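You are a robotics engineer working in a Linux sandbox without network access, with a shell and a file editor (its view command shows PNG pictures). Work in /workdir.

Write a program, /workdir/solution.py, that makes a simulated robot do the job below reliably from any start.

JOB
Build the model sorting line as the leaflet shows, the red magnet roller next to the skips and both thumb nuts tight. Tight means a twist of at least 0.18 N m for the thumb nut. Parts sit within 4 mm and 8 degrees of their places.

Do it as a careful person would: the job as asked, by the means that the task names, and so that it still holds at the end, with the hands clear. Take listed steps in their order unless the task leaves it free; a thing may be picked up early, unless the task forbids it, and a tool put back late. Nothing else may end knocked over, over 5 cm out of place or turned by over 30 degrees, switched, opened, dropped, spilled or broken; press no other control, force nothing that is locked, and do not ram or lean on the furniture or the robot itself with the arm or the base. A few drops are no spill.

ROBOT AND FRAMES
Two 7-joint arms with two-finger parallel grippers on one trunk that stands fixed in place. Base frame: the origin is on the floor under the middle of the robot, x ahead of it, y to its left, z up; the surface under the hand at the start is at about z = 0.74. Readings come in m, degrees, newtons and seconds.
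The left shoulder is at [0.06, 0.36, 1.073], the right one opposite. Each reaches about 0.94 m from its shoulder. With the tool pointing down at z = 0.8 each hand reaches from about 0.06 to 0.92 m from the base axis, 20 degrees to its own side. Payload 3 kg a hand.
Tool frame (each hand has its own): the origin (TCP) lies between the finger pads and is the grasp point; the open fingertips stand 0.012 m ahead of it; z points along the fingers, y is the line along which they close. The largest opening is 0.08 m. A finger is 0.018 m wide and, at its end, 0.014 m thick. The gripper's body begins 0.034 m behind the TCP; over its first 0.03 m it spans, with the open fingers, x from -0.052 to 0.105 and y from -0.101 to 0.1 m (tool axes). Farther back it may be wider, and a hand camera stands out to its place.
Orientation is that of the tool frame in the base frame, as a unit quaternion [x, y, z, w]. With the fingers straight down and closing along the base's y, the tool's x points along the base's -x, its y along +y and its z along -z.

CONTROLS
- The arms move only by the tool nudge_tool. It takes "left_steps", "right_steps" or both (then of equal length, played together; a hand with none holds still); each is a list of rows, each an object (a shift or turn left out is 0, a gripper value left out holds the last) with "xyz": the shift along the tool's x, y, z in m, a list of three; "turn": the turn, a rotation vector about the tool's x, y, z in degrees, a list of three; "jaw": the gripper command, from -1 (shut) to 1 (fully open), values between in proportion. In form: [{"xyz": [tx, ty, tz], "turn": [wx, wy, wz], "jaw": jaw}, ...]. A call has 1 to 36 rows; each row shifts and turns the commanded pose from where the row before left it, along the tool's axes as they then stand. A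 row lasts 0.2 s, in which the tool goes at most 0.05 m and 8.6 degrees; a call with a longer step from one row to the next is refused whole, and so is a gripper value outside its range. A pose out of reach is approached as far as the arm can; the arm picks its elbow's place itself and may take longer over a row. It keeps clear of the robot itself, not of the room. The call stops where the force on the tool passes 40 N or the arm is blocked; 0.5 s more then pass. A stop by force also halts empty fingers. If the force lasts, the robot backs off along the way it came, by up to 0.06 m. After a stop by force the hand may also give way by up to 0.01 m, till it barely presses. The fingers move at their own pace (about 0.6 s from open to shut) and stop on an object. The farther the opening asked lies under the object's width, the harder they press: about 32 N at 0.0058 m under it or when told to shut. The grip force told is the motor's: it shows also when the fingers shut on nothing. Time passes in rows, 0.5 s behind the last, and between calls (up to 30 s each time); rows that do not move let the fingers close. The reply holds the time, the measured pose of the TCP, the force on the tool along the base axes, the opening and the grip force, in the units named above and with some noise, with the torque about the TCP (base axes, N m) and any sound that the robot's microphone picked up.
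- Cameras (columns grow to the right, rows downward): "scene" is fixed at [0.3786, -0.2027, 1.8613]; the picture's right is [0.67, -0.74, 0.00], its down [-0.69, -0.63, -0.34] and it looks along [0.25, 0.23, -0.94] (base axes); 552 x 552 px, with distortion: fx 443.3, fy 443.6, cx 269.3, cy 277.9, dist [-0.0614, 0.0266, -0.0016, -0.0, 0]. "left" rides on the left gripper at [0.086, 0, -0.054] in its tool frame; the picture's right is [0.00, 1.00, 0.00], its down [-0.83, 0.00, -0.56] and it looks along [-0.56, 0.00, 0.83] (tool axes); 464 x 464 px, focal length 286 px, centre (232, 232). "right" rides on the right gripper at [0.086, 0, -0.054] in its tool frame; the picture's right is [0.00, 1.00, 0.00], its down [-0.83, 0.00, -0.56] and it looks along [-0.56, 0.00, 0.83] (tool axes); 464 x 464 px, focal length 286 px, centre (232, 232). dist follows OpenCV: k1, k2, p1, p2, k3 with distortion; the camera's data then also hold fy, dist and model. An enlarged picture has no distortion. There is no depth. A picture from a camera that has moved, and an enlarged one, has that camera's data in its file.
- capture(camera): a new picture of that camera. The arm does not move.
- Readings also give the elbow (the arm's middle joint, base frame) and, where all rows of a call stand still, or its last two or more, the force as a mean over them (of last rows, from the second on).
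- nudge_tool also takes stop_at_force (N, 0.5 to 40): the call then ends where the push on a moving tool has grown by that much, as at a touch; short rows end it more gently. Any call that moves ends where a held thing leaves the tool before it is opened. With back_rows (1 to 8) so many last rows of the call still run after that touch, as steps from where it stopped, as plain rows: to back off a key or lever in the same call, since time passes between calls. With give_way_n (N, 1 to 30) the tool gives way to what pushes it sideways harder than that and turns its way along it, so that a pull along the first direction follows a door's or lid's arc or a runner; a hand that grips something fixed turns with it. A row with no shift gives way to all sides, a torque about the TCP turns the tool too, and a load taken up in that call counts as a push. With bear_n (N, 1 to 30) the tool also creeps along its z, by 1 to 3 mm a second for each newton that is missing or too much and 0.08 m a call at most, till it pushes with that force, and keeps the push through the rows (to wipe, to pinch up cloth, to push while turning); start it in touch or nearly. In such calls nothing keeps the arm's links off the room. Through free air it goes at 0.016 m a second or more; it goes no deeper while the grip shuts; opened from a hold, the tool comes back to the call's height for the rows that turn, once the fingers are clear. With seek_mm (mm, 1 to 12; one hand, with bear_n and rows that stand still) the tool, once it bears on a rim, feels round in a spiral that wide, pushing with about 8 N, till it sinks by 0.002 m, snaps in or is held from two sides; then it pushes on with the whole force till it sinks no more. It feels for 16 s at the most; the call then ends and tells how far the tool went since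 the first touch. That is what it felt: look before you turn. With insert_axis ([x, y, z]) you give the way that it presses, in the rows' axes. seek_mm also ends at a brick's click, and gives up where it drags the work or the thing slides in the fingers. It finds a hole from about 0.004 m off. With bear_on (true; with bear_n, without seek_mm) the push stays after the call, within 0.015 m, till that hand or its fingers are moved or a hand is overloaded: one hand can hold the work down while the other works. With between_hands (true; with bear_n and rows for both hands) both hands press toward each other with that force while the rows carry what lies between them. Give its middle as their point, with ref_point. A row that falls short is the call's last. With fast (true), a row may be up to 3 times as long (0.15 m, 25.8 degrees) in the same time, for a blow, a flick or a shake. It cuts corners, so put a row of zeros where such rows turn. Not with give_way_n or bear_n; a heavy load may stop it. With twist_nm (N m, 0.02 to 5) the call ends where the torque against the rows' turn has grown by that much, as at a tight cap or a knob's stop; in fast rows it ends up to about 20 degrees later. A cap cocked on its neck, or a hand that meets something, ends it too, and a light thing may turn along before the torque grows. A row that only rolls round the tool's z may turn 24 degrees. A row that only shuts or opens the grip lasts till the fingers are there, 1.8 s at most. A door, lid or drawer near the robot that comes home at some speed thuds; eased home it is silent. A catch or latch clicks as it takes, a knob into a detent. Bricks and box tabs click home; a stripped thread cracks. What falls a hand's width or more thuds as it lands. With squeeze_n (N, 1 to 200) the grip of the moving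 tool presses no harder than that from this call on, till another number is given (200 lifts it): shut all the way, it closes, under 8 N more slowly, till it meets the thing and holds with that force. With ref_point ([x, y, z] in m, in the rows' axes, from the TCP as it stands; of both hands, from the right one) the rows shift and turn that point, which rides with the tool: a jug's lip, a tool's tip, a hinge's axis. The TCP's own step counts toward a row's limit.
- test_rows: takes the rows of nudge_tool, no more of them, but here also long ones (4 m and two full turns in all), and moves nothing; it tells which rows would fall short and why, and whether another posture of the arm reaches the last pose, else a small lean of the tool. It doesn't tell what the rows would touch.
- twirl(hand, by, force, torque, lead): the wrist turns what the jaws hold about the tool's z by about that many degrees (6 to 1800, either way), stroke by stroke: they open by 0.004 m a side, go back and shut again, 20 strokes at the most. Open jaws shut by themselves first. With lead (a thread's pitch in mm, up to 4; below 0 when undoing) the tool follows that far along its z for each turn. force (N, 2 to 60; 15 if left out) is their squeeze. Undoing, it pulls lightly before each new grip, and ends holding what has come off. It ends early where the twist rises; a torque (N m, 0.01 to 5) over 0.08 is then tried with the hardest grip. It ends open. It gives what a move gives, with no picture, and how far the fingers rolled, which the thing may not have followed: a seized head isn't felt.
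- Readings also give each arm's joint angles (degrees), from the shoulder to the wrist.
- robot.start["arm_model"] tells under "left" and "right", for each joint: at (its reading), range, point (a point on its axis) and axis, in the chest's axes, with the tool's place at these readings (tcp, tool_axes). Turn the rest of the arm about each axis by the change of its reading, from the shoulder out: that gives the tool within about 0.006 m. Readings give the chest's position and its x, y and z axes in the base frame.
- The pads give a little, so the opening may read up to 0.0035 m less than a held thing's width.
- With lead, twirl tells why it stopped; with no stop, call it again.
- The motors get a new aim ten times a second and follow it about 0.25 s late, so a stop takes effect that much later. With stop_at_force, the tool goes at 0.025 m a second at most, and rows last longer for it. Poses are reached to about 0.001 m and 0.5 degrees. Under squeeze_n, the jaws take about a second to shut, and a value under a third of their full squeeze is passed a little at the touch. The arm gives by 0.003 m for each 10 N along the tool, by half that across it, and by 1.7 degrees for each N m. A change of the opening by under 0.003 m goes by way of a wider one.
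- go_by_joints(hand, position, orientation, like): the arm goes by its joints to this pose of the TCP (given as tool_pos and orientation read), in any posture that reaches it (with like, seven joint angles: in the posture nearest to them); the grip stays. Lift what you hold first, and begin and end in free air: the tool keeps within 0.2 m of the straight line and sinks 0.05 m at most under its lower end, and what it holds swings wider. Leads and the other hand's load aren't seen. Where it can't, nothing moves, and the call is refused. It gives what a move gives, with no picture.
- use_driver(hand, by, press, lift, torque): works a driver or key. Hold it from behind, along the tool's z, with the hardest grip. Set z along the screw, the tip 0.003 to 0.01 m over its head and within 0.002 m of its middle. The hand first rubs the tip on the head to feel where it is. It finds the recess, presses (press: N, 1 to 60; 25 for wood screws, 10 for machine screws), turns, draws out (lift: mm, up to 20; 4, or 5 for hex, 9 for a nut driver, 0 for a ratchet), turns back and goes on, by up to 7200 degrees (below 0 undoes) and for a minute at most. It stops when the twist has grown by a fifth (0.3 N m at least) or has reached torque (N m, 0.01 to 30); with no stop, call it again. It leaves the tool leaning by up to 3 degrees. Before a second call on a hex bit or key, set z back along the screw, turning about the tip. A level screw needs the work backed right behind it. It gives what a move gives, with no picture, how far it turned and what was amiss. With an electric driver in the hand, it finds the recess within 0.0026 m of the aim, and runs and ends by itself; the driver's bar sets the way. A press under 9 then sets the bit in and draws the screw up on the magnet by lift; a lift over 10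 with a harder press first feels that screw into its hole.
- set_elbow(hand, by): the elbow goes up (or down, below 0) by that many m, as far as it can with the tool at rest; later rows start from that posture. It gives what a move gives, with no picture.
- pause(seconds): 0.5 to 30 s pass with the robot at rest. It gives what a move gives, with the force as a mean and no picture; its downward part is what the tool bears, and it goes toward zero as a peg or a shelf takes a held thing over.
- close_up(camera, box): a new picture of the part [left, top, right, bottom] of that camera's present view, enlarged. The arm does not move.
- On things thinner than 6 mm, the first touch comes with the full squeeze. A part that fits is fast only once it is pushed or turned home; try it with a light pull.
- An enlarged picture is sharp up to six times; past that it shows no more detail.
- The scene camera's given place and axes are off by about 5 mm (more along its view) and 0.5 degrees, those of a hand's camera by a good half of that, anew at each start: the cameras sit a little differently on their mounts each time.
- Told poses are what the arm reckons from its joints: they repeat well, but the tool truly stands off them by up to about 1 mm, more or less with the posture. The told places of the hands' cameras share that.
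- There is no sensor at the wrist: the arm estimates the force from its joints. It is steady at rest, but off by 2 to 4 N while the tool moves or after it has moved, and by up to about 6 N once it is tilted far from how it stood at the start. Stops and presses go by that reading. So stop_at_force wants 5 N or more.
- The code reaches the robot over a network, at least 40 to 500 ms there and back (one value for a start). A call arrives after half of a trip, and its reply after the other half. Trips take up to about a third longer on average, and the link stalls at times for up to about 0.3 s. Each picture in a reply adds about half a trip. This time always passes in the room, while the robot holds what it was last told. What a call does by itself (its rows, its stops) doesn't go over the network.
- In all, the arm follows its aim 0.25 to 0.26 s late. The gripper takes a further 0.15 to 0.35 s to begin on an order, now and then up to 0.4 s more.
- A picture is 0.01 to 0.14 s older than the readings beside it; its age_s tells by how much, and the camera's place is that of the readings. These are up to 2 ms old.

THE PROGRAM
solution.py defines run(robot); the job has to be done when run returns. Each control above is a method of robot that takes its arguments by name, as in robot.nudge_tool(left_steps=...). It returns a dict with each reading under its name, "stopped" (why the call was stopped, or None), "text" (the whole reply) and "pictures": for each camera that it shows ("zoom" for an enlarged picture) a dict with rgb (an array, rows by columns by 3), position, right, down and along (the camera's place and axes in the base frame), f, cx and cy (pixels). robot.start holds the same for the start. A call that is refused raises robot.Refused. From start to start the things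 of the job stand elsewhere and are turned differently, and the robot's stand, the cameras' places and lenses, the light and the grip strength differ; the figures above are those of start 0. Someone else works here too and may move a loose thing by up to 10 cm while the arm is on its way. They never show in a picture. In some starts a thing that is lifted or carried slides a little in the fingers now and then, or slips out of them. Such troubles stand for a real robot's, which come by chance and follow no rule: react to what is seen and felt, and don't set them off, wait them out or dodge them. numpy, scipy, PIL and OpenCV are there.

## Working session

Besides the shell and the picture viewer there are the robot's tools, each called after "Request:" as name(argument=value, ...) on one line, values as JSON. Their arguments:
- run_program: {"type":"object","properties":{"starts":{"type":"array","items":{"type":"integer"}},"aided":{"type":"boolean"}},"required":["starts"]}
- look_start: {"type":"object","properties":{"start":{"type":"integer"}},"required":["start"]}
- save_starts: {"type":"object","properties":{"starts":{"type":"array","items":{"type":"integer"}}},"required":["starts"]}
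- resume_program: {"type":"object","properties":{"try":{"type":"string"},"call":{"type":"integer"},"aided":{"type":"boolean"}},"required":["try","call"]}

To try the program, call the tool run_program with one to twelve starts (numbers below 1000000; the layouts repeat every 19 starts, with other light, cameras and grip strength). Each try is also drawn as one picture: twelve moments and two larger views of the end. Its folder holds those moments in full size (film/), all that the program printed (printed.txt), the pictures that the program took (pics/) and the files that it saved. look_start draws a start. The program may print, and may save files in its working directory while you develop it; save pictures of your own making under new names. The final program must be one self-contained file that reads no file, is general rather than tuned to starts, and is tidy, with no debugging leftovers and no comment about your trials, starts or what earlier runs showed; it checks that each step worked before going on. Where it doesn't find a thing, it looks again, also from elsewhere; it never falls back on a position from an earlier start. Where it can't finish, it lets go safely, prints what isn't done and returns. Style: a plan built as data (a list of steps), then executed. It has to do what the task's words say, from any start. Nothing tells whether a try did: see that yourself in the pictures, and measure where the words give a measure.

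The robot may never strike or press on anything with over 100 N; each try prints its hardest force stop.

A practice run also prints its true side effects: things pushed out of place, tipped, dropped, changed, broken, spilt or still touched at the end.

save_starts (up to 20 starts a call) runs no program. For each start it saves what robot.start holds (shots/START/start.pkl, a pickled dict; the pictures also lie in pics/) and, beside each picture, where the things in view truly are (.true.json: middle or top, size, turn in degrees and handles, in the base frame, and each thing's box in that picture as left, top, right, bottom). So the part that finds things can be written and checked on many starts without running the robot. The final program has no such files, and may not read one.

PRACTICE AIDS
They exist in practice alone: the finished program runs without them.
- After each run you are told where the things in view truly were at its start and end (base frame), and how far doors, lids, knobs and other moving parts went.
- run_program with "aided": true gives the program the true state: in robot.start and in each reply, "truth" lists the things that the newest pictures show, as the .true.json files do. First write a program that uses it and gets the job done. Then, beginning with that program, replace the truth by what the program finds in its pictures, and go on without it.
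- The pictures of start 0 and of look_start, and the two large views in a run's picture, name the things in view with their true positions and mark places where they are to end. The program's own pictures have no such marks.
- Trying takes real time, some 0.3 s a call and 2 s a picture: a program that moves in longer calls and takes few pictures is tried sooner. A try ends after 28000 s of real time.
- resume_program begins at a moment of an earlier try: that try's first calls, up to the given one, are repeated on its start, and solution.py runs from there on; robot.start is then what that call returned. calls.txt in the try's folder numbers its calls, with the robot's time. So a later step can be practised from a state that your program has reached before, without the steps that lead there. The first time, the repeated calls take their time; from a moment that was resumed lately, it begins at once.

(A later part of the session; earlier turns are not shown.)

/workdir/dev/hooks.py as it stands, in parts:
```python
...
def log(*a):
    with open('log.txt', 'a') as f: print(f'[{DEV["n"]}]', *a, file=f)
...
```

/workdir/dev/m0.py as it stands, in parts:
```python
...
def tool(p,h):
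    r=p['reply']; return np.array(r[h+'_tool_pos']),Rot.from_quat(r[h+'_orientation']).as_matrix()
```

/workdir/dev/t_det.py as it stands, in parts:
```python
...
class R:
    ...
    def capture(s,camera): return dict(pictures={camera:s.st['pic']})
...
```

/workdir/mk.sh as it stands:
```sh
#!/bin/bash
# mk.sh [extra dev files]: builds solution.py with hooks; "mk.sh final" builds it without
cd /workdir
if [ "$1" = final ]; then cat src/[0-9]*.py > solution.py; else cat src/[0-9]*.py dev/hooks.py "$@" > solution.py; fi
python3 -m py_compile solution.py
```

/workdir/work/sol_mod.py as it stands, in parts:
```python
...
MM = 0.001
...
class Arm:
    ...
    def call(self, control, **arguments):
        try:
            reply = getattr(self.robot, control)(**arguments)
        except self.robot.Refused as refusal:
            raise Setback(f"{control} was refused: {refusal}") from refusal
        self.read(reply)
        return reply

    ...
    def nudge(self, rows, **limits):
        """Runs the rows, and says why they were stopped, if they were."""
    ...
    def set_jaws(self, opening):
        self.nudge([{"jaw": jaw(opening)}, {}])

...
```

Request:
resume_program(try="025_start62", call=402, aided=true)

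```text
start 62: the program ran to its end; ended at 1091 s after 50 calls; force stops 0; side effects: none; picture: runs/026_start62/film.png
truly, at the start (base frame, m): side frame middle [0.722, 0.275, 0.779], turned -90.0 degrees; pillar middle [0.765, -0.31, 0.79], turned -90.0 degrees; green skip middle [0.68, -0.235, 0.768], turned -90.0 degrees; side frame middle [0.778, 0.275, 0.779], turned -90.0 degrees; pillar middle [0.765, -0.37, 0.79], turned -90.0 degrees; yellow skip middle [0.68, -0.31, 0.768], turned -90.0 degrees; roller middle [0.625, 0.354, 0.762], turned -90.0 degrees; roller middle [0.625, 0.274, 0.762], turned -90.0 degrees; roller middle [0.625, 0.234, 0.762], turned -90.0 degrees; roller middle [0.625, 0.194, 0.762], turned -90.0 degrees; magnet roller middle [0.625, 0.314, 0.762], turned -90.0 degrees; feed chute middle [0.842, -0.31, 0.79], turned -171.0 degrees; camera bridge middle [0.645, -0.377, 0.767], turned -90.0 degrees; thumb nut middle [0.543, -0.225, 0.756], turned -151.0 degrees; thumb nut middle [0.541, -0.288, 0.756], turned -35.0 degrees; sorting line base middle [0.6, -0.017, 0.809], turned -90.0 degrees
truly, at the end (base frame, m): side frame middle [0.566, -0.011, 0.782], turned -90.0 degrees; pillar middle [0.545, 0.007, 0.806], turned -83.0 degrees; side frame middle [0.634, -0.011, 0.782], turned -90.0 degrees; pillar middle [0.656, 0.006, 0.806], turned -59.0 degrees; roller middle [0.6, -0.047, 0.802], turned -90.0 degrees; roller middle [0.6, 0.061, 0.802], turned -90.0 degrees; roller middle [0.6, 0.024, 0.802], turned -90.0 degrees; roller middle [0.6, -0.012, 0.802], turned -90.0 degrees; magnet roller middle [0.6, -0.083, 0.802], turned -90.0 degrees; feed chute middle [0.6, 0.109, 0.804], turned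 -90.0 degrees; camera bridge middle [0.6, 0.007, 0.859], turned -91.0 degrees; thumb nut middle [0.544, 0.007, 0.865], turned 169.0 degrees; thumb nut middle [0.656, 0.007, 0.865], turned -59.0 degrees; sorting line base middle [0.6, -0.018, 0.809], turned -90.0 degrees; sorting line board middle [0.66, -0.01, 0.753], turned -90.0 degrees; orange t-shirt middle [0.604, 0.557, 0.77], its own corners (two of the hem, then the upper outer ends) [[0.636, 0.568, 0.748], [0.61, 0.575, 0.741], [0.546, 0.643, 0.741], [0.631, 0.457, 0.742]], the middle of its top edge [0.56, 0.54, 0.742], 22% lying open
```

```bash
cd /workdir && cut -c1-420 runs/026_start62/log.txt
```

```text
[0] start yaw -111.19 open 43.4 F [-1.2 -1.6  0.5] T [0.23, -0.1, -0.08] [{'name': 'thumb nut', 'centre': [0.544, 0.007, 0.865], 'yaw': -179.0, 'tilt': 0, 'foot_top_z': [0.857, 0.873]}, {'name': 'thumb nut', 'centre': [0.656, 0.007, 0.865], 'yaw': -59.0, 'tilt': 0, 'foot_top_z': [0.857, 0.873]}]
[0] back yaw -80.92 open 43.4 F [-0.5 -1.4 -0.1] T [0.25, 0.09, -0.06] 
[0] rest yaw -81.08 open 43.4 F [-0.1 -1.6  0.3] T [0.29, 0.13, -0.04] 
[0] shut yaw -80.92 open 29.1 F [-0.4 -1.2  0.2] T [0.23, -0.17, 0.08] [{'name': 'thumb nut', 'centre': [0.544, 0.007, 0.865], 'yaw': -179.0, 'tilt': 0, 'foot_top_z': [0.857, 0.873]}, {'name': 'thumb nut', 'centre': [0.656, 0.007, 0.865], 'yaw': -59.0, 'tilt': 0, 'foot_top_z': [0.857, 0.873]}]
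[0] turn 0 yaw -82.71 open 29.1 F [-1.5 -2.5  1.5] T [0.29, 0.08, 0.16] 
[0] turn 1 yaw -84.57 open 29.1 F [-2.1 -2.7  1.6] T [0.39, -0.04, 0.16] [{'name': 'thumb nut', 'centre': [0.544, 0.007, 0.865], 'yaw': -179.0, 'tilt': 0, 'foot_top_z': [0.857, 0.873]}, {'name': 'thumb nut', 'centre': [0.656, 0.007, 0.865], 'yaw': -59.0, 'tilt': 0, 'foot_top_z': [0.857, 0.873]}]
[0] turn 2 yaw -86.60 open 29.5 F [-0.5 -1.7  0.5] T [0.25, -0.02, 0.13] 
[0] turn 3 yaw -88.70 open 29.5 F [-2.1 -2.4  1.1] T [0.33, -0.03, 0.17] [{'name': 'thumb nut', 'centre': [0.544, 0.007, 0.865], 'yaw': -180.0, 'tilt': 0, 'foot_top_z': [0.857, 0.873]}, {'name': 'thumb nut', 'centre': [0.656, 0.007, 0.865], 'yaw': -59.0, 'tilt': 0, 'foot_top_z': [0.857, 0.873]}]
[0] turn 4 yaw -90.65 open 29.5 F [ 0.  -1.2 -0.1] T [0.22, 0.06, 0.19] 
[0] turn 5 yaw -93.00 open 29.5 F [-3.7 -3.9  1.5] T [0.34, -0.03, 0.23] [{'name': 'thumb nut', 'centre': [0.544, 0.007, 0.865], 'yaw': -180.0, 'tilt': 0, 'foot_top_z': [0.857, 0.873]}, {'name': 'thumb nut', 'centre': [0.656, 0.007, 0.865], 'yaw': -59.0, 'tilt': 0, 'foot_top_z': [0.857, 0.873]}]
[0] turn 6 yaw -94.78 open 29.1 F [ 0.8 -2.2 -0.5] T [0.38, 0.04, 0.11] 
[0] turn 7 yaw -96.89 open 29.1 F [ 0.8 -1.5  0.2] T [0.29, -0.07, 0.08] [{'name': 'thumb nut', 'centre': [0.544, 0.007, 0.865], 'yaw': -180.0, 'tilt': 0, 'foot_top_z': [0.857, 0.873]}, {'name': 'thumb nut', 'centre': [0.656, 0.007, 0.865], 'yaw': -59.0, 'tilt': 0, 'foot_top_z': [0.857, 0.873]}]
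[0] turn 8 yaw -99.01 open 29.1 F [ 1.  -0.4 -0.7] T [0.27, -0.1, 0.03] 
[0] turn 9 yaw -101.03 open 28.8 F [-0.6 -1.9 -1.5] T [0.26, -0.14, 0.02] [{'name': 'thumb nut', 'centre': [0.544, 0.007, 0.865], 'yaw': -180.0, 'tilt': 0, 'foot_top_z': [0.857, 0.873]}, {'name': 'thumb nut', 'centre': [0.656, 0.007, 0.865], 'yaw': -59.0, 'tilt': 0, 'foot_top_z': [0.857, 0.873]}]
[0] turn 10 yaw -103.24 open 28.5 F [-2.3 -3.8 -0.4] T [0.39, -0.17, 0.04] 
[0] turn 11 yaw -104.95 open 28.2 F [-2.5 -4.9 -0.2] T [0.48, -0.28, 0.07] [{'name': 'thumb nut', 'centre': [0.544, 0.007, 0.865], 'yaw': -180.0, 'tilt': 0, 'foot_top_z': [0.857, 0.873]}, {'name': 'thumb nut', 'centre': [0.656, 0.007, 0.865], 'yaw': -59.0, 'tilt': 0, 'foot_top_z': [0.857, 0.873]}]
[0] turn 12 yaw -106.99 open 27.9 F [ 0.3 -4.4  0. ] T [0.46, -0.09, -0.1] 
[0] turn 13 yaw -108.96 open 27.6 F [ 0.3 -4.   0.6] T [0.47, 0.01, -0.05] [{'name': 'thumb nut', 'centre': [0.544, 0.007, 0.865], 'yaw': -180.0, 'tilt': 0, 'foot_top_z': [0.857, 0.873]}, {'name': 'thumb nut', 'centre': [0.656, 0.007, 0.865], 'yaw': -59.0, 'tilt': 0, 'foot_top_z': [0.857, 0.873]}]
[0] turn 14 yaw -110.78 open 27.3 F [-2.1 -5.4  2.9] T [0.46, -0.06, 0.04] 
[0] turn 15 yaw -112.59 open 27.3 F [ 0.  -4.   1.2] T [0.52, 0.04, 0.13] [{'name': 'thumb nut', 'centre': [0.544, 0.007, 0.865], 'yaw': 180.0, 'tilt': 0, 'foot_top_z': [0.857, 0.873]}, {'name': 'thumb nut', 'centre': [0.656, 0.007, 0.865], 'yaw': -59.0, 'tilt': 0, 'foot_top_z': [0.857, 0.873]}]
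[0] turn 16 yaw -114.40 open 27.3 F [-0.3 -4.1  0.7] T [0.28, -0.16, 0.19] 
[0] turn 17 yaw -116.66 open 27.3 F [ 0.8 -3.3  0.9] T [0.42, -0.03, 0.41] [{'name': 'thumb nut', 'centre': [0.544, 0.007, 0.865], 'yaw': 177.0, 'tilt': 0, 'foot_top_z': [0.857, 0.873]}, {'name': 'thumb nut', 'centre': [0.656, 0.007, 0.865], 'yaw': -59.0, 'tilt': 0, 'foot_top_z': [0.857, 0.873]}]
[0] turn 18 yaw -118.41 open 27.3 F [ 1.3 -3.8  1. ] T [0.3, 0.05, 0.45] 
[0] turn 19 yaw -120.51 open 27.3 F [ 2.5 -3.6  1.2] T [0.63, 0.24, 0.4] [{'name': 'thumb nut', 'centre': [0.544, 0.007, 0.865], 'yaw': 173.0, 'tilt': 0, 'foot_top_z': [0.857, 0.873]}, {'name': 'thumb nut', 'centre': [0.656, 0.007, 0.865], 'yaw': -59.0, 'tilt': 0, 'foot_top_z': [0.857, 0.873]}]
[0] turn 20 yaw -122.26 open 27.3 F [ 2.1 -5.4  0.7] T [0.7, 0.12, 0.24] 
[0] turn 21 yaw -124.46 open 27.3 F [ 1.9 -4.5  0. ] T [0.65, 0.19, 0.49] [{'name': 'thumb nut', 'centre': [0.544, 0.007, 0.865], 'yaw': 170.0, 'tilt': 0, 'foot_top_z': [0.857, 0.873]}, {'name': 'thumb nut', 'centre': [0.656, 0.007, 0.865], 'yaw': -59.0, 'tilt': 0, 'foot_top_z': [0.857, 0.873]}]
[0] rest yaw -124.72 open 27.3 F [ 1.9 -5.5  0.8] T [0.8, 0.27, 0.29] [{'name': 'thumb nut', 'centre': [0.544, 0.007, 0.865], 'yaw': 169.0, 'tilt': 0, 'foot_top_z': [0.857, 0.873]}, {'name': 'thumb nut', 'centre': [0.656, 0.007, 0.865], 'yaw': -59.0, 'tilt': 0, 'foot_top_z': [0.857, 0.873]}]
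[0] open yaw -124.97 open 40.3 F [ 1.6 -5.2  0. ] T [0.49, 0.21, 0.04] [{'name': 'thumb nut', 'centre': [0.544, 0.007, 0.865], 'yaw': 169.0, 'tilt': 0, 'foot_top_z': [0.857, 0.873]}, {'name': 'thumb nut', 'centre': [0.656, 0.007, 0.865], 'yaw': -59.0, 'tilt': 0, 'foot_top_z': [0.857, 0.873]}]
[0] free back 0 yaw -116.97 open 40.3 F [ 1.2 -4.9 -0.7] T [0.62, 0.1, -0.12] 
[0] free back 1 yaw -108.96 open 40.3 F [-0.8 -4.4 -0.7] T [0.44, -0.04, -0.15] 
[0] free back 2 yaw -101.03 open 40.3 F [-2.3 -2.8 -1.2] T [0.32, -0.19, -0.08] 
[0] free back 3 yaw -93.00 open 40.3 F [-1.2 -3.3 -0.4] T [0.46, -0.13, 0.02] 
[0] free fwd 0 yaw -94.94 open 40.3 F [-2.2 -3.7  0.7] T [0.49, -0.27, -0.03] 
[0] free fwd 1 yaw -96.65 open 40.3 F [-2.  -4.5  0.2] T [0.52, -0.28, -0.02] 
[0] free fwd 2 yaw -99.24 open 40.3 F [-0.9 -4.6 -0.2] T [0.48, -0.12, -0.04] 
[0] free fwd 3 yaw -101.03 open 40.3 F [-1.4 -5.1 -0.2] T [0.57, -0.1, -0.01] 
[0] END todo  sim None cpu 3 real 2409
```

```bash
cd /workdir && cat > dev/r_twist.py <<'EOF'

def dev_run(robot):
    arm = Arm(robot, 'right')
    def yaw(): return np.degrees(np.arctan2(arm.tool[1, 0], arm.tool[0, 0]))
    def nut():
        r = robot.capture(camera='right')
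        return [t['yaw'] for t in r['truth'] if 'nut' in t['name'] and t['centre'][0] < 0.6]
    def st(tag, cap=False): log(tag, f'yaw {yaw():.1f} roll {arm.roll} open {arm.opening*1e3:.1f} F', arm.force, 'T', np.round(arm.torque, 3).tolist(), nut() if cap else '')
    def mean(n=6):
        return round(float(np.mean([arm.call('pause', seconds=0.5)['right_torque'][2] for _ in range(n)])), 3)
    st('start', True)
    for k in range(5): arm.call('pause', seconds=0.5); st('pause .5')
    for k in range(4): r = arm.call('pause', seconds=3); st('pause 3')
    log(r['text'])
    done = False
    for stroke in range(5):
        arm.set_jaws(0.04)
        arm.nudge([{"turn": [0, 0, -22.5]}] * 4 + [{}]); arm.nudge([{"turn": [0, 0, 2]}] * 2 + [{}]); log('zero', mean())
        arm.set_jaws(0); st('shut', True)
        for k in range(15):
            arm.nudge([{"turn": [0, 0, 3], "xyz": [0, 0, 3 / 360 * MM]}] * 2 + [{}]); t = arm.torque[2]; m = mean(4); st(f'turn {k} first {t} mean {m}', True)
            if m > 0.42: done = True; break
        if done: break
    arm.set_jaws(0.04); log('zero', mean())
    for force in (15, 32, 15, 32, 15, 32):
        arm.set_jaws(0.04)
        arm.nudge([{"turn": [0, 0, 22.5]}] * 2 + [{}]); arm.set_jaws(0)
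        arm.nudge([{"turn": [0, 0, -10]}] * 12 + [{}]); arm.set_jaws(0.04); st('loosened', True)
        arm.nudge([{"turn": [0, 0, 15]}] * 5 + [{}])
        r = arm.call('twirl', hand='right', by=500, lead=1.0, torque=0.3, force=force); st(f'twirl {force} {r["fingers rolled"]} {r["stopped"]}', True)
EOF
./mk.sh dev/r_twist.py
```

```text
(no output)
```

Request:
resume_program(try="025_start62", call=401, aided=true)

```text
start 62: the program ran to its end; ended at 1923 s after 576 calls; force stops 0; side effects: none; picture: runs/027_start62/film.png
truly, at the start (base frame, m): side frame middle [0.722, 0.275, 0.779], turned -90.0 degrees; pillar middle [0.765, -0.31, 0.79], turned -90.0 degrees; green skip middle [0.68, -0.235, 0.768], turned -90.0 degrees; side frame middle [0.778, 0.275, 0.779], turned -90.0 degrees; pillar middle [0.765, -0.37, 0.79], turned -90.0 degrees; yellow skip middle [0.68, -0.31, 0.768], turned -90.0 degrees; roller middle [0.625, 0.354, 0.762], turned -90.0 degrees; roller middle [0.625, 0.274, 0.762], turned -90.0 degrees; roller middle [0.625, 0.234, 0.762], turned -90.0 degrees; roller middle [0.625, 0.194, 0.762], turned -90.0 degrees; magnet roller middle [0.625, 0.314, 0.762], turned -90.0 degrees; feed chute middle [0.842, -0.31, 0.79], turned -171.0 degrees; camera bridge middle [0.645, -0.377, 0.767], turned -90.0 degrees; thumb nut middle [0.543, -0.225, 0.756], turned -151.0 degrees; thumb nut middle [0.541, -0.288, 0.756], turned -35.0 degrees; sorting line base middle [0.6, -0.017, 0.809], turned -90.0 degrees
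truly, at the end (base frame, m): side frame middle [0.565, -0.011, 0.782], turned -90.0 degrees; pillar middle [0.544, 0.007, 0.806], turned -83.0 degrees; side frame middle [0.633, -0.011, 0.782], turned -90.0 degrees; pillar middle [0.655, 0.007, 0.806], turned -59.0 degrees; yellow skip middle [0.633, -0.143, 0.774], turned -90.0 degrees; roller middle [0.599, -0.046, 0.802], turned -90.0 degrees; roller middle [0.599, 0.061, 0.802], turned -90.0 degrees; roller middle [0.599, 0.025, 0.802], turned -90.0 degrees; roller middle [0.599, -0.011, 0.802], turned -90.0 degrees; magnet roller middle [0.6, -0.082, 0.802], turned -90.0 degrees; feed chute middle [0.599, 0.109, 0.804], turned -90.0 degrees; camera bridge middle [0.599, 0.007, 0.859], turned -91.0 degrees; thumb nut middle [0.543, 0.007, 0.865], turned -179.0 degrees; thumb nut middle [0.655, 0.007, 0.865], turned -59.0 degrees; sorting line base middle [0.599, -0.018, 0.809], turned -90.0 degrees; sorting line board middle [0.66, -0.01, 0.753], turned -90.0 degrees
```

```bash
cd /workdir && cut -c1-220 runs/027_start62/log.txt
```

```text
[0] start yaw 83.5 roll 118.6 open 42.5 F [-0.2 -3.9  1. ] T [0.41, 0.03, 0.02] [61.0]
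[0] pause .5 yaw 83.5 roll 118.6 open 42.5 F [-0.1 -3.6  0.9] T [0.33, 0.04, 0.02] 
[0] pause .5 yaw 83.5 roll 118.6 open 42.5 F [-0.3 -3.6  0.8] T [0.32, 0.02, 0.04] 
[0] pause .5 yaw 83.5 roll 118.6 open 42.5 F [-0.1 -3.5  0.7] T [0.31, 0.06, 0.03] 
[0] pause .5 yaw 83.5 roll 118.6 open 42.5 F [-0.2 -3.6  0.5] T [0.32, 0.04, 0.03] 
[0] pause .5 yaw 83.5 roll 118.6 open 42.5 F [-0.2 -3.7  0.7] T [0.32, 0.03, 0.03] 
[0] pause 3 yaw 83.5 roll 118.6 open 42.5 F [ 0.  -3.5  0.6] T [0.28, 0.05, 0.05] 
[0] pause 3 yaw 83.5 roll 118.6 open 42.5 F [ 0.1 -3.2  0.5] T [0.26, 0.07, 0.02] 
[0] pause 3 yaw 83.5 roll 118.6 open 42.5 F [ 0.1 -3.1  0.5] T [0.25, 0.06, 0.03] 
[0] pause 3 yaw 83.5 roll 118.6 open 42.5 F [-0.1 -2.8  0.3] T [0.2, 0.05, 0.04] 
[0] time_s: 1011.3
left_tool_pos: [0.417, 0.5283, 1.0091]
left_orientation: [-0.003, 1.0, 0.001, 0.001]
left_wrist_force: [0.5, 0.4, 0.6]
left_mean force: [0.84, 0.31, 0.25]
left_torque: [-0.01, -0.01, -0.06]
left_opening: 0.0217
left_grip_force: 0.0
left_joint angles: [-7.1, -23.2, -18.3, 151.5, -9.2, 50.9, -17.8]
left_elbow: [0.0048, 0.379, 1.3939]
right_tool_pos: [0.5444, 0.0074, 0.8746]
right_orientation: [0.746, 0.666, 0.002, -0.007]
right_wrist_force: [-0.1, -2.8, 0.3]
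right_mean force: [0.05, -2.79, 0.35]
right_torque: [0.2, 0.05, 0.04]
right_opening: 0.0425
right_grip_force: 0.0
right_joint angles: [66.1, 29.2, -30.2, 114.0, 22.6, 42.3, 118.6]
right_elbow: [0.186, -0.179, 1.3138]
chest position: [0.0001, -0.0001, 1.0728]
chest axes: [[1.0, 0.0, 0.0], [0.0, 1.0, 0.0], [0.0, 0.0, 1.0]]
[0] zero 0.05
[0] shut yaw 169.8 roll 40.4 open 27.6 F [-1.4 -3.6  1.1] T [0.22, -0.05, 0.08] [60.0]
[0] turn 0 first 0.05 mean 0.038 yaw 163.6 roll 46.1 open 27.3 F [ 0.  -2.2  0.4] T [0.26, -0.03, 0.0] [53.0]
[0] turn 1 first -0.01 mean 0.02 yaw 157.5 roll 51.6 open 27.3 F [ 0.3 -4.   0.5] T [0.52, 0.06, 0.01] [46.0]
[0] turn 2 first 0.02 mean 0.038 yaw 151.5 roll 57.2 open 27.3 F [-1.5 -3.5  0.7] T [0.54, -0.12, 0.07] [40.0]
[0] turn 3 first -0.01 mean -0.02 yaw 145.6 roll 62.7 open 27.3 F [ 0.9 -2.8  0.2] T [0.4, 0.12, -0.01] [33.0]
[0] turn 4 first 0.0 mean 0.038 yaw 139.8 roll 68.1 open 27.3 F [-0.6 -5.1  2.1] T [0.58, -0.07, 0.03] [28.0]
[0] turn 5 first -0.06 mean -0.06 yaw 133.6 roll 72.8 open 27.3 F [-0.3 -4.3  1. ] T [0.38, -0.06, -0.05] [21.0]
[0] turn 6 first 0.03 mean 0.033 yaw 127.6 roll 78.4 open 27.3 F [ 0.7 -4.2  0.8] T [0.49, 0.03, 0.03] [15.0]
[0] turn 7 first 0.05 mean 0.007 yaw 121.3 roll 84.2 open 27.3 F [ 0.  -4.5  1.4] T [0.41, -0.03, 0.0] [9.0]
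[0] turn 8 first -0.05 mean -0.068 yaw 115.6 roll 89.6 open 27.3 F [-0.2 -4.2  1.4] T [0.51, 0.02, -0.08] [3.0]
[0] turn 9 first -0.12 mean -0.17 yaw 109.7 roll 95.1 open 27.3 F [-1.4 -3.9  0.1] T [0.48, -0.08, -0.17] [-2.0]
[0] turn 10 first -0.13 mean -0.122 yaw 103.2 roll 101.0 open 27.3 F [-0.3 -2.8  0.9] T [0.3, 0.02, -0.12] [-9.0]
[0] turn 11 first 0.07 mean 0.075 yaw 97.4 roll 106.3 open 27.3 F [-1.4 -2.   0.7] T [0.21, -0.18, 0.08] [-15.0]
[0] turn 12 first -0.1 mean -0.092 yaw 91.6 roll 111.6 open 27.3 F [-1.4 -1.7  0.1] T [0.2, -0.19, -0.09] [-20.0]
[0] turn 13 first -0.07 mean -0.073 yaw 85.7 roll 117.2 open 27.3 F [-1.  -2.2  0.1] T [0.25, -0.09, -0.07] [-27.0]
[0] turn 14 first -0.12 mean -0.12 yaw 79.4 roll 118.9 open 27.3 F [-0.4 -3.7  0.5] T [0.36, -0.13, -0.1] [-33.0]
[0] zero -0.06
[0] shut yaw 165.8 roll 40.3 open 27.9 F [-1.2 -3.4 -0.6] T [0.38, -0.14, -0.02] [-33.0]
[0] turn 0 first 0.02 mean 0.0 yaw 159.7 roll 45.8 open 27.3 F [-0.2 -2.7 -0.4] T [0.37, -0.06, 0.01] [-41.0]
[0] turn 1 first 0.01 mean 0.022 yaw 153.4 roll 51.5 open 27.3 F [-1.  -3.1 -1. ] T [0.39, -0.2, 0.06] [-48.0]
[0] turn 2 first -0.04 mean -0.003 yaw 147.5 roll 57.0 open 27.3 F [-0.4 -2.5  0.4] T [0.29, -0.19, 0.01] [-54.0]
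[0] turn 3 first 0.08 mean 0.045 yaw 141.7 roll 62.4 open 27.3 F [ 0.3 -2.8 -0.1] T [0.24, -0.01, 0.05] [-60.0]
[0] turn 4 first -0.01 mean 0.0 yaw 135.6 roll 68.1 open 27.3 F [-0.1 -2.8  1.4] T [0.15, -0.05, 0.0] [-66.0]
[0] turn 5 first -0.06 mean -0.065 yaw 129.4 roll 73.7 open 27.3 F [ 0.1 -2.9  0.4] T [0.17, -0.01, -0.07] [-72.0]
[0] turn 6 first 0.0 mean -0.023 yaw 123.8 roll 79.0 open 27.3 F [ 0.2 -2.5 -0.2] T [0.11, 0.04, -0.02] [-78.0]
[0] turn 7 first -0.05 mean -0.045 yaw 117.5 roll 84.5 open 27.3 F [-0.2 -1.5 -0.3] T [0.04, 0.04, -0.03] [-84.0]
[0] turn 8 first 0.03 mean 0.038 yaw 111.5 roll 90.1 open 27.3 F [-0.6 -1.   0. ] T [-0.06, -0.11, 0.03] [-91.0]
[0] turn 9 first -0.09 mean -0.09 yaw 105.5 roll 95.6 open 27.3 F [ 0.1 -1.2 -0.8] T [0.08, 0.08, -0.09] [-96.0]
[0] turn 10 first -0.02 mean 0.045 yaw 99.5 roll 101.4 open 27.3 F [-1.9 -2.6  0.2] T [0.18, -0.32, 0.05] [-102.0]
[0] turn 11 first 0.04 mean 0.048 yaw 93.5 roll 106.3 open 27.3 F [-0.5 -3.4 -0.2] T [0.28, -0.05, 0.06] [-109.0]
[0] turn 12 first -0.05 mean -0.025 yaw 87.7 roll 111.6 open 27.3 F [ 0.5 -3.1 -0.8] T [0.34, 0.07, -0.02] [-114.0]
[0] turn 13 first -0.09 mean -0.115 yaw 81.2 roll 117.5 open 27.3 F [ 0.  -3.8  0.7] T [0.41, -0.05, -0.1] [-121.0]
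[0] turn 14 first -0.08 mean -0.117 yaw 75.5 roll 118.7 open 27.3 F [-0.7 -2.8  1.2] T [0.31, -0.02, -0.13] [-127.0]
[0] zero 0.108
[0] shut yaw 161.7 roll 40.9 open 27.9 F [-0.9 -5.1  1.9] T [0.37, 0.03, 0.16] [-127.0]
[0] turn 0 first 0.1 mean 0.115 yaw 155.9 roll 46.3 open 27.6 F [ 0.1 -4.4  1.2] T [0.58, -0.03, 0.12] [-134.0]
[0] turn 1 first 0.04 mean 0.053 yaw 149.6 roll 52.0 open 27.3 F [-0.9 -3.9  2.4] T [0.46, -0.23, 0.01] [-141.0]
[0] turn 2 first 0.01 mean 0.018 yaw 143.5 roll 57.8 open 27.3 F [-0.7 -3.5  0.3] T [0.39, -0.25, 0.03] [-148.0]
[0] turn 3 first -0.02 mean -0.025 yaw 137.7 roll 62.8 open 27.3 F [ 0.8 -3.8 -0.2] T [0.41, 0.13, -0.05] [-154.0]
[0] turn 4 first 0.01 mean 0.005 yaw 131.5 roll 67.7 open 27.3 F [-1.3 -2.9  0.5] T [0.26, -0.19, -0.02] [-160.0]
[0] turn 5 first 0.19 mean 0.05 yaw 125.5 roll 73.3 open 27.3 F [-3.9 -4.6  2. ] T [0.34, -0.23, 0.05] [-166.0]
[0] turn 6 first 0.04 mean -0.03 yaw 119.7 roll 78.6 open 27.3 F [-2.3 -3.2  0.1] T [0.12, -0.13, 0.03] [-172.0]
[0] turn 7 first 0.34 mean 0.085 yaw 113.5 roll 84.3 open 27.3 F [ 3.6 -1.9 -1.7] T [0.32, 0.09, 0.01] [-178.0]
[0] turn 8 first 0.34 mean 0.145 yaw 107.6 roll 89.7 open 27.3 F [ 4.5 -2.1 -0.9] T [0.4, 0.37, 0.18] [176.0]
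[0] turn 9 first 0.51 mean 0.21 yaw 101.9 roll 95.0 open 27.3 F [ 1.5 -1.9  1.5] T [0.1, 0.49, 0.23] [171.0]
[0] turn 10 first 0.32 mean 0.235 yaw 95.8 roll 100.5 open 27.9 F [-1.6 -0.1  2.3] T [-0.06, -0.17, 0.23] [168.0]
[0] turn 11 first 0.21 mean 0.098 yaw 89.7 roll 106.1 open 28.8 F [ 3.2 -2.4  0.7] T [0.24, 0.21, 0.01] [168.0]
[0] turn 12 first 0.17 mean 0.112 yaw 83.8 roll 111.6 open 29.1 F [-1.6 -4.1  1.5] T [0.25, -0.03, 0.15] [167.0]
[0] turn 13 first 0.09 mean -0.118 yaw 77.7 roll 117.3 open 29.5 F [ 1.9 -2.2  1.5] T [0.28, 0.07, -0.17] [167.0]
[0] turn 14 first -0.07 mean -0.198 yaw 71.4 roll 118.6 open 29.1 F [-1.  -3.2  1.3] T [0.17, -0.06, -0.17] [167.0]
[0] zero -0.065
[0] shut yaw 157.6 roll 40.8 open 28.8 F [-1.6 -3.1  2.5] T [0.22, -0.09, -0.17] [167.0]
[0] turn 0 first -0.05 mean -0.152 yaw 151.3 roll 46.6 open 28.2 F [-2.2 -5.2  2.7] T [0.2, -0.02, -0.16] [168.0]
[0] turn 1 first 0.05 mean -0.003 yaw 145.7 roll 52.0 open 27.3 F [-1.8 -3.4  0.3] T [0.15, -0.01, -0.05] [168.0]
[0] turn 2 first 0.28 mean 0.147 yaw 139.8 roll 57.3 open 27.9 F [-1.5 -3.9  1.3] T [0.37, -0.09, 0.09] [167.0]
[0] turn 3 first 0.26 mean 0.113 yaw 133.8 roll 62.8 open 28.5 F [-1.  -4.5  0.1] T [0.48, -0.29, 0.06] [167.0]
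[0] turn 4 first 0.17 mean 0.028 yaw 127.5 roll 68.0 open 29.1 F [-1.4 -3.4  1.5] T [0.35, -0.14, -0.01] [166.0]
[0] turn 5 first 0.14 mean 0.055 yaw 121.7 roll 73.5 open 29.5 F [-0.3 -3.6  4.1] T [0.26, -0.08, 0.05] [166.0]
[0] turn 6 first 0.0 mean -0.068 yaw 115.3 roll 79.2 open 29.1 F [ 2.  -3.3  0.1] T [0.16, 0.13, -0.11] [166.0]
[0] turn 7 first -0.07 mean -0.163 yaw 109.7 roll 84.5 open 28.8 F [ 0.6 -3.5  1.4] T [0.2, 0.07, -0.13] [166.0]
[0] turn 8 first -0.2 mean -0.128 yaw 103.5 roll 90.1 open 27.9 F [ 1.1 -2.3 -0.4] T [0.26, -0.24, -0.1] [167.0]
[0] turn 9 first 0.39 mean 0.038 yaw 97.7 roll 95.4 open 27.3 F [-2.4 -2.7  0.6] T [0.11, -0.22, 0.11] [166.0]
[0] turn 10 first 0.12 mean 0.043 yaw 91.8 roll 100.2 open 28.2 F [ 2.1 -2.8  0.7] T [0.14, 0.24, 0.03] [166.0]
[0] turn 11 first 0.13 mean 0.038 yaw 85.9 roll 105.7 open 28.8 F [-0.3 -4.8  0.7] T [0.18, -0.03, 0.01] [166.0]
[0] turn 12 first 0.05 mean -0.078 yaw 79.6 roll 111.7 open 29.1 F [ 0.9 -0.8 -0.8] T [0.08, -0.14, -0.09] [165.0]
[0] turn 13 first -0.03 mean 0.017 yaw 73.6 roll 117.1 open 29.5 F [-3.  -3.7  1.1] T [0.35, 0.06, 0.0] [165.0]
[0] turn 14 first -0.08 mean -0.012 yaw 67.4 roll 118.8 open 29.1 F [ 1.  -2.7 -0.8] T [0.25, 0.13, -0.09] [165.0]
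[0] zero -0.0
[0] shut yaw 153.7 roll 40.4 open 28.8 F [-1.5 -2.7  1.5] T [0.05, -0.07, -0.06] [165.0]
[0] turn 0 first -0.11 mean -0.185 yaw 147.4 roll 46.0 open 27.6 F [-1.  -5.  -0.3] T [0.37, -0.18, -0.21] [166.0]
[0] turn 1 first 0.2 mean 0.18 yaw 141.8 roll 51.2 open 27.3 F [-4.9 -3.   1.3] T [0.25, -0.06, 0.18] [166.0]
[0] turn 2 first 0.37 mean 0.222 yaw 135.8 roll 56.1 open 28.2 F [ 1.5 -3.6 -0.9] T [0.22, -0.15, 0.24] [165.0]
[0] turn 3 first 0.31 mean 0.173 yaw 129.7 roll 61.8 open 28.8 F [ 1.9 -2.7  0.8] T [0.33, -0.07, 0.16] [165.0]
[0] turn 4 first 0.21 mean 0.11 yaw 123.7 roll 67.3 open 29.5 F [-3.  -3.9  1.9] T [0.42, -0.17, 0.08] [165.0]
[0] turn 5 first 0.16 mean 0.033 yaw 117.5 roll 73.0 open 29.5 F [-2.2 -5.9  2.6] T [0.24, 0.02, 0.0] [165.0]
[0] turn 6 first 0.01 mean -0.068 yaw 111.5 roll 78.6 open 29.1 F [-0.7 -0.7 -0.8] T [0.1, 0.01, 0.0] [165.0]
[0] turn 7 first 0.11 mean 0.04 yaw 105.6 roll 84.3 open 28.5 F [-0.2  0.6  1.2] T [-0.13, -0.16, -0.01] [165.0]
[0] turn 8 first -0.17 mean -0.053 yaw 99.5 roll 89.3 open 27.3 F [-3.3 -2.3  1.6] T [0.11, -0.03, -0.04] [166.0]
[0] turn 9 first 0.49 mean 0.258 yaw 93.8 roll 94.7 open 27.6 F [-0.8 -2.4  0.5] T [0.04, -0.08, 0.21] [165.0]
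[0] turn 10 first 0.36 mean 0.073 yaw 87.6 roll 100.4 open 28.5 F [-3.7  1.4  0.1] T [-0.05, -0.18, 0.08] [164.0]
[0] turn 11 first 0.18 mean 0.08 yaw 81.6 roll 106.1 open 29.1 F [-1.9 -2.1 -0.5] T [-0.04, -0.26, 0.1] [164.0]
[0] turn 12 first 0.26 mean 0.065 yaw 75.4 roll 111.8 open 29.5 F [-1.8 -2.1  2.5] T [0.05, -0.28, 0.05] [164.0]
[0] turn 13 first 0.1 mean -0.028 yaw 69.6 roll 117.2 open 29.1 F [ 3.3 -1.4  1.5] T [0.19, 0.25, -0.12] [164.0]
[0] turn 14 first 0.0 mean -0.098 yaw 63.6 roll 118.5 open 28.8 F [-1.2 -4.5  2. ] T [0.23, -0.15, -0.18] [164.0]
[0] zero -0.055
[0] loosened yaw 176.3 roll -1.1 open 39.7 F [-1.5 -3.   2.3] T [0.22, -0.08, -0.09] [165.0]
[0] twirl 15 500.0 None yaw 142.1 roll 52.6 open 43.4 F [-1.  -1.  -1.1] T [0.11, -0.15, -0.1] [164.0]
[0] loosened yaw -142.9 roll -15.4 open 40.3 F [-1.1 -1.7 -1.2] T [0.18, -0.13, 0.1] [-76.0]
[0] twirl 32 128.0 the twist at the wrist rose to the torque asked for yaw -116.7 roll -34.1 open 45.3 F [-1.2 -2.8 -0.5] T [0.18, -0.03, 0.12] [175.0]
[0] loosened yaw -41.3 roll -103.2 open 40.3 F [-1.  -2.9  0.7] T [0.09, -0.11, 0.09] [-64.0]
[0] twirl 15 412.0 the twist at the wrist rose to the torque asked for yaw -112.2 roll -30.0 open 45.3 F [-1.2 -2.7  0.9] T [0.01, -0.1, -0.01] [180.0]
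[0] loosened yaw -37.1 roll -98.9 open 40.3 F [ 0.2 -3.5 -0.4] T [0.27, 0.11, -0.06] [-60.0]
[0] twirl 32 127.0 the twist at the wrist rose to the torque asked for yaw 154.8 roll 58.0 open 45.3 F [-0.2 -3.2  0.9] T [0.22, 0.08, 0.04] [177.0]
[0] loosened yaw -129.9 roll -10.5 open 40.3 F [-1.7 -3.6  0.6] T [0.29, -0.12, 0.02] [-63.0]
[0] twirl 15 500.0 None yaw -165.6 roll 22.3 open 45.9 F [-1.7 -2.4  0.9] T [0.32, -0.11, 0.03] [-178.0]
[0] loosened yaw -90.5 roll -46.3 open 40.3 F [-1.5 -0.8  0.6] T [-0.09, -0.13, 0.0] [-68.0]
[0] twirl 32 114.0 the twist at the wrist rose to the torque asked for yaw -111.6 roll -29.3 open 45.3 F [-1.  -4.2  2.7] T [0.33, -0.08, 0.12] [-179.0]
[0] END todo  sim None cpu 6 real 4562
```

```bash
cd /workdir && cat > dev/r_twist.py <<'EOF'

def dev_run(robot):
    arm = Arm(robot, 'right')
    def yaw(): return np.degrees(np.arctan2(arm.tool[1, 0], arm.tool[0, 0]))
    def nut():
        r = robot.capture(camera='right')
        return [t['yaw'] for t in r['truth'] if 'nut' in t['name'] and abs(t['centre'][0] - arm.tool[0, 3]) < 0.03]
    def st(tag, cap=False): log(tag, f'roll {arm.roll} z {arm.tool[2,3]*1e3:.1f} open {arm.opening*1e3:.1f} F', arm.force, 'T', np.round(arm.torque, 3).tolist(), nut() if cap else '')
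    def twirl(by, torque, force):
        r = arm.call('twirl', hand='right', by=by, lead=1.0, torque=torque, force=force); st(f'twirl {by} {torque} {force}: {r["fingers rolled"]} {r["strokes"]} {r["stopped"]} t {r["time_s"]}', True)
        if 'sound' in r['text'] or 'crack' in r['text']: log(r['text'][-200:])
    st('start', True)
    twirl(700, 0.3, 15)
    for torque, force in ((0.1, 60), (0.18, 60), (0.3, 60), (0.4, 60), (0.4, 30), (0.4, 60), (0.35, 60), (0.35, 60)):
        arm.set_jaws(0.04)
        arm.nudge([{"turn": [0, 0, (60 - arm.roll) / 12]}] * 12 + [{}]); r = arm.call('nudge_tool', right_steps=[{'jaw': -1}, {}]); log('grip', r['right_grip_force'])
        arm.nudge([{"turn": [0, 0, -10]}] * 14 + [{}]); arm.set_jaws(0.04); st('loosened', True)
        arm.nudge([{"turn": [0, 0, 15]}] * 3 + [{}])
        twirl(500, torque, force); twirl(150, torque, force)
    twirl(300, 0.8, 60); twirl(300, 0.8, 60)
EOF
./mk.sh dev/r_twist.py
```

```text
(no output)
```

Request:
resume_program(try="025_start68", call=409, aided=true)

```text
start 68: the program ran to its end; ended at 1249 s after 95 calls; force stops 0; side effects: none; picture: runs/028_start68/film.png
truly, at the start (base frame, m): side frame middle [0.822, 0.225, 0.779], turned -90.0 degrees; pillar middle [0.865, -0.36, 0.79], turned -90.0 degrees; green skip middle [0.78, -0.285, 0.768], turned -90.0 degrees; side frame middle [0.878, 0.225, 0.779], turned -90.0 degrees; pillar middle [0.865, -0.42, 0.79], turned -90.0 degrees; yellow skip middle [0.768, -0.371, 0.768], turned -161.0 degrees; roller middle [0.725, 0.304, 0.762], turned -90.0 degrees; roller middle [0.725, 0.224, 0.762], turned -90.0 degrees; roller middle [0.725, 0.184, 0.762], turned -90.0 degrees; roller middle [0.725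, 0.144, 0.762], turned -90.0 degrees; magnet roller middle [0.725, 0.264, 0.762], turned -90.0 degrees; feed chute middle [0.835, -0.149, 0.798], turned -63.0 degrees; camera bridge middle [0.913, -0.503, 0.756], turned 63.0 degrees; thumb nut middle [0.63, -0.279, 0.756], turned 28.0 degrees; thumb nut middle [0.6, -0.352, 0.751], turned -62.0 degrees; sorting line base middle [0.7, -0.067, 0.809], turned -90.0 degrees
truly, at the end (base frame, m): side frame middle [0.734, -0.061, 0.782], turned -90.0 degrees; pillar middle [0.756, -0.043, 0.806], turned -174.0 degrees; green skip middle [0.667, -0.193, 0.774], turned -90.0 degrees; side frame middle [0.666, -0.06, 0.782], turned 90.0 degrees; pillar middle [0.645, -0.042, 0.806], turned -97.0 degrees; yellow skip middle [0.733, -0.193, 0.774], turned -90.0 degrees; roller middle [0.7, -0.096, 0.802], turned -90.0 degrees; roller middle [0.701, -0.06, 0.802], turned -90.0 degrees; roller middle [0.7, 0.011, 0.802], turned -90.0 degrees; roller middle [0.7, -0.025, 0.802], turned -90.0 degrees; magnet roller middle [0.701, -0.132, 0.802], turned -90.0 degrees; feed chute middle [0.701, 0.059, 0.804], turned -90.0 degrees; camera bridge middle [0.701, -0.042, 0.859], turned 89.0 degrees; thumb nut middle [0.756, -0.043, 0.865], turned -18.0 degrees; thumb nut middle [0.644, -0.042, 0.871], turned -54.0 degrees; sorting line board middle [0.76, -0.06, 0.753], turned -90.0 degrees
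```

```bash
cd /workdir && cut -c1-220 runs/028_start68/log.txt
```

```text
[0] start roll 105.3 z 875.1 open 42.6 F [-0.8 -2.6  3.3] T [0.27, -0.09, 0.03] [-63.0]
[0] twirl 700 0.3 15: 385.0 5 the twist at the wrist rose to the torque asked for t 795.7 roll -34.2 z 874.5 open 42.4 F [-1.2 -1.4  3.1] T [0.18, -0.1, -0.01] [-4.0]
[0] grip 21.4
[0] loosened roll -77.1 z 874.8 open 40.3 F [-0.6 -2.5  1. ] T [0.11, -0.21, 0.02] [132.0]
[0] twirl 500 0.1 60: 110.0 3 the twist at the wrist rose to the torque asked for t 827.9 roll 66.5 z 874.6 open 42.4 F [-2.2  0.2  2.7] T [0.05, -0.33, -0.14] [23.0]
[0] twirl 150 0.1 60: 2.0 2 the twist at the wrist rose to the torque asked for t 841.0 roll 69.3 z 874.6 open 42.4 F [-1.5 -1.7  2. ] T [0.22, -0.32, 0.06] [19.0]
[0] grip 21.7
[0] loosened roll -70.1 z 875.0 open 39.5 F [-0.7 -0.8  2.2] T [-0.08, -0.21, -0.06] [160.0]
[0] twirl 500 0.18 60: 144.0 4 the twist at the wrist rose to the torque asked for t 880.8 roll -43.9 z 873.9 open 44.5 F [ 0.7 -2.2  2.5] T [0.02, -0.2, -0.09] [6.0]
[0] twirl 150 0.18 60: 0.0 2 the twist at the wrist rose to the torque asked for t 893.7 roll -43.2 z 873.9 open 42.4 F [-0.9 -0.5  0.8] T [-0.05, -0.3, 0.04] [5.0]
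[0] grip 20.5
[0] loosened roll -77.9 z 873.7 open 40.3 F [-0.9 -0.3  2.7] T [0.21, -0.19, 0.13] [133.0]
[0] twirl 500 0.3 60: 122.0 3 the twist at the wrist rose to the torque asked for t 924.6 roll 54.3 z 873.2 open 42.8 F [-0.5  0.   1.1] T [-0.03, -0.16, -0.1] [-7.0]
[0] twirl 150 0.3 60: 54.0 3 the twist at the wrist rose to the torque asked for t 949.0 roll 17.3 z 874.0 open 42.6 F [-1.  -0.8  1.1] T [0.08, -0.11, -0.07] [-11.0]
[0] grip 20.8
[0] loosened roll -74.0 z 873.3 open 40.5 F [-0.6 -0.4  1.2] T [-0.1, -0.25, -0.18] [128.0]
[0] twirl 500 0.4 60: 116.0 3 the twist at the wrist rose to the torque asked for t 979.9 roll 57.9 z 873.7 open 42.4 F [ 0.  -0.7  1.7] T [-0.01, -0.02, -0.1] [-11.0]
[0] twirl 150 0.4 60: 1.0 2 the twist at the wrist rose to the torque asked for t 993.3 roll 60.3 z 873.8 open 42.4 F [-2.1 -0.4  2.2] T [0.04, -0.39, 0.07] [-15.0]
[0] grip 21.3
[0] loosened roll -70.3 z 874.0 open 40.5 F [-1.5 -0.8  0.7] T [0.11, -0.29, -0.04] [124.0]
[0] twirl 500 0.4 30: 117.0 3 the twist at the wrist rose to the torque asked for t 1023.1 roll 60.0 z 873.8 open 42.8 F [ 0.3 -1.   2.4] T [-0.01, -0.06, -0.11] [-12.0]
[0] twirl 150 0.4 30: 125.0 3 the twist at the wrist rose to the torque asked for t 1048.5 roll 18.5 z 874.0 open 43.3 F [-0.2 -0.5 -0.2] T [-0.02, -0.22, -0.07] [-14.0]
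[0] grip 21.1
[0] loosened roll -73.4 z 874.0 open 40.5 F [-1.1  1.   0.8] T [-0.04, -0.18, -0.06] [127.0]
[0] twirl 500 0.4 60: 117.0 3 the twist at the wrist rose to the torque asked for t 1079.5 roll 59.7 z 874.5 open 42.8 F [-1.4 -2.2  2.6] T [0.19, -0.41, -0.12] [-10.0]
[0] twirl 150 0.4 60: 150.0 2 None t 1097.8 roll 87.4 z 874.5 open 43.1 F [-1.7 -0.5  1.4] T [-0.1, -0.34, -0.04] [-14.0]
[0] grip 20.9
[0] loosened roll -68.8 z 874.3 open 40.5 F [-0.5  0.7  1.1] T [-0.18, -0.21, -0.08] [123.0]
[0] twirl 500 0.35 60: 117.0 3 the twist at the wrist rose to the torque asked for t 1128.6 roll 55.4 z 874.1 open 42.4 F [-1.3 -0.6  4. ] T [0.0, -0.25, -0.02] [-10.0]
[0] twirl 150 0.35 60: 1.0 2 the twist at the wrist rose to the torque asked for t 1142.0 roll 59.4 z 874.1 open 42.4 F [-1.  -1.1  1.9] T [0.15, -0.33, 0.11] [-14.0]
[0] grip 21.4
[0] loosened roll -71.1 z 874.2 open 40.5 F [ 0.4 -0.9  1.5] T [-0.07, -0.24, -0.03] [125.0]
[0] twirl 500 0.35 60: 117.0 3 the twist at the wrist rose to the torque asked for t 1172.6 roll 55.4 z 874.3 open 42.4 F [-0.1 -1.6  1.3] T [0.05, -0.06, -0.03] [-10.0]
[0] twirl 150 0.35 60: 1.0 2 the twist at the wrist rose to the torque asked for t 1186.3 roll 60.0 z 874.3 open 42.4 F [-1.4 -0.1  2.7] T [0.01, -0.22, -0.11] [-15.0]
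[0] twirl 300 0.8 60: 300.0 3 None t 1216.4 roll 3.4 z 874.3 open 43.3 F [-2.5 -0.1  4.3] T [0.03, -0.46, 0.08] [-17.0]
[0] twirl 300 0.8 60: 300.0 4 None t 1249.1 roll -52.8 z 875.3 open 45.8 F [ 0.7 -1.5  3. ] T [-0.02, -0.13, -0.03] [-18.0]
[0] END todo  sim None cpu 3 real 2448
```

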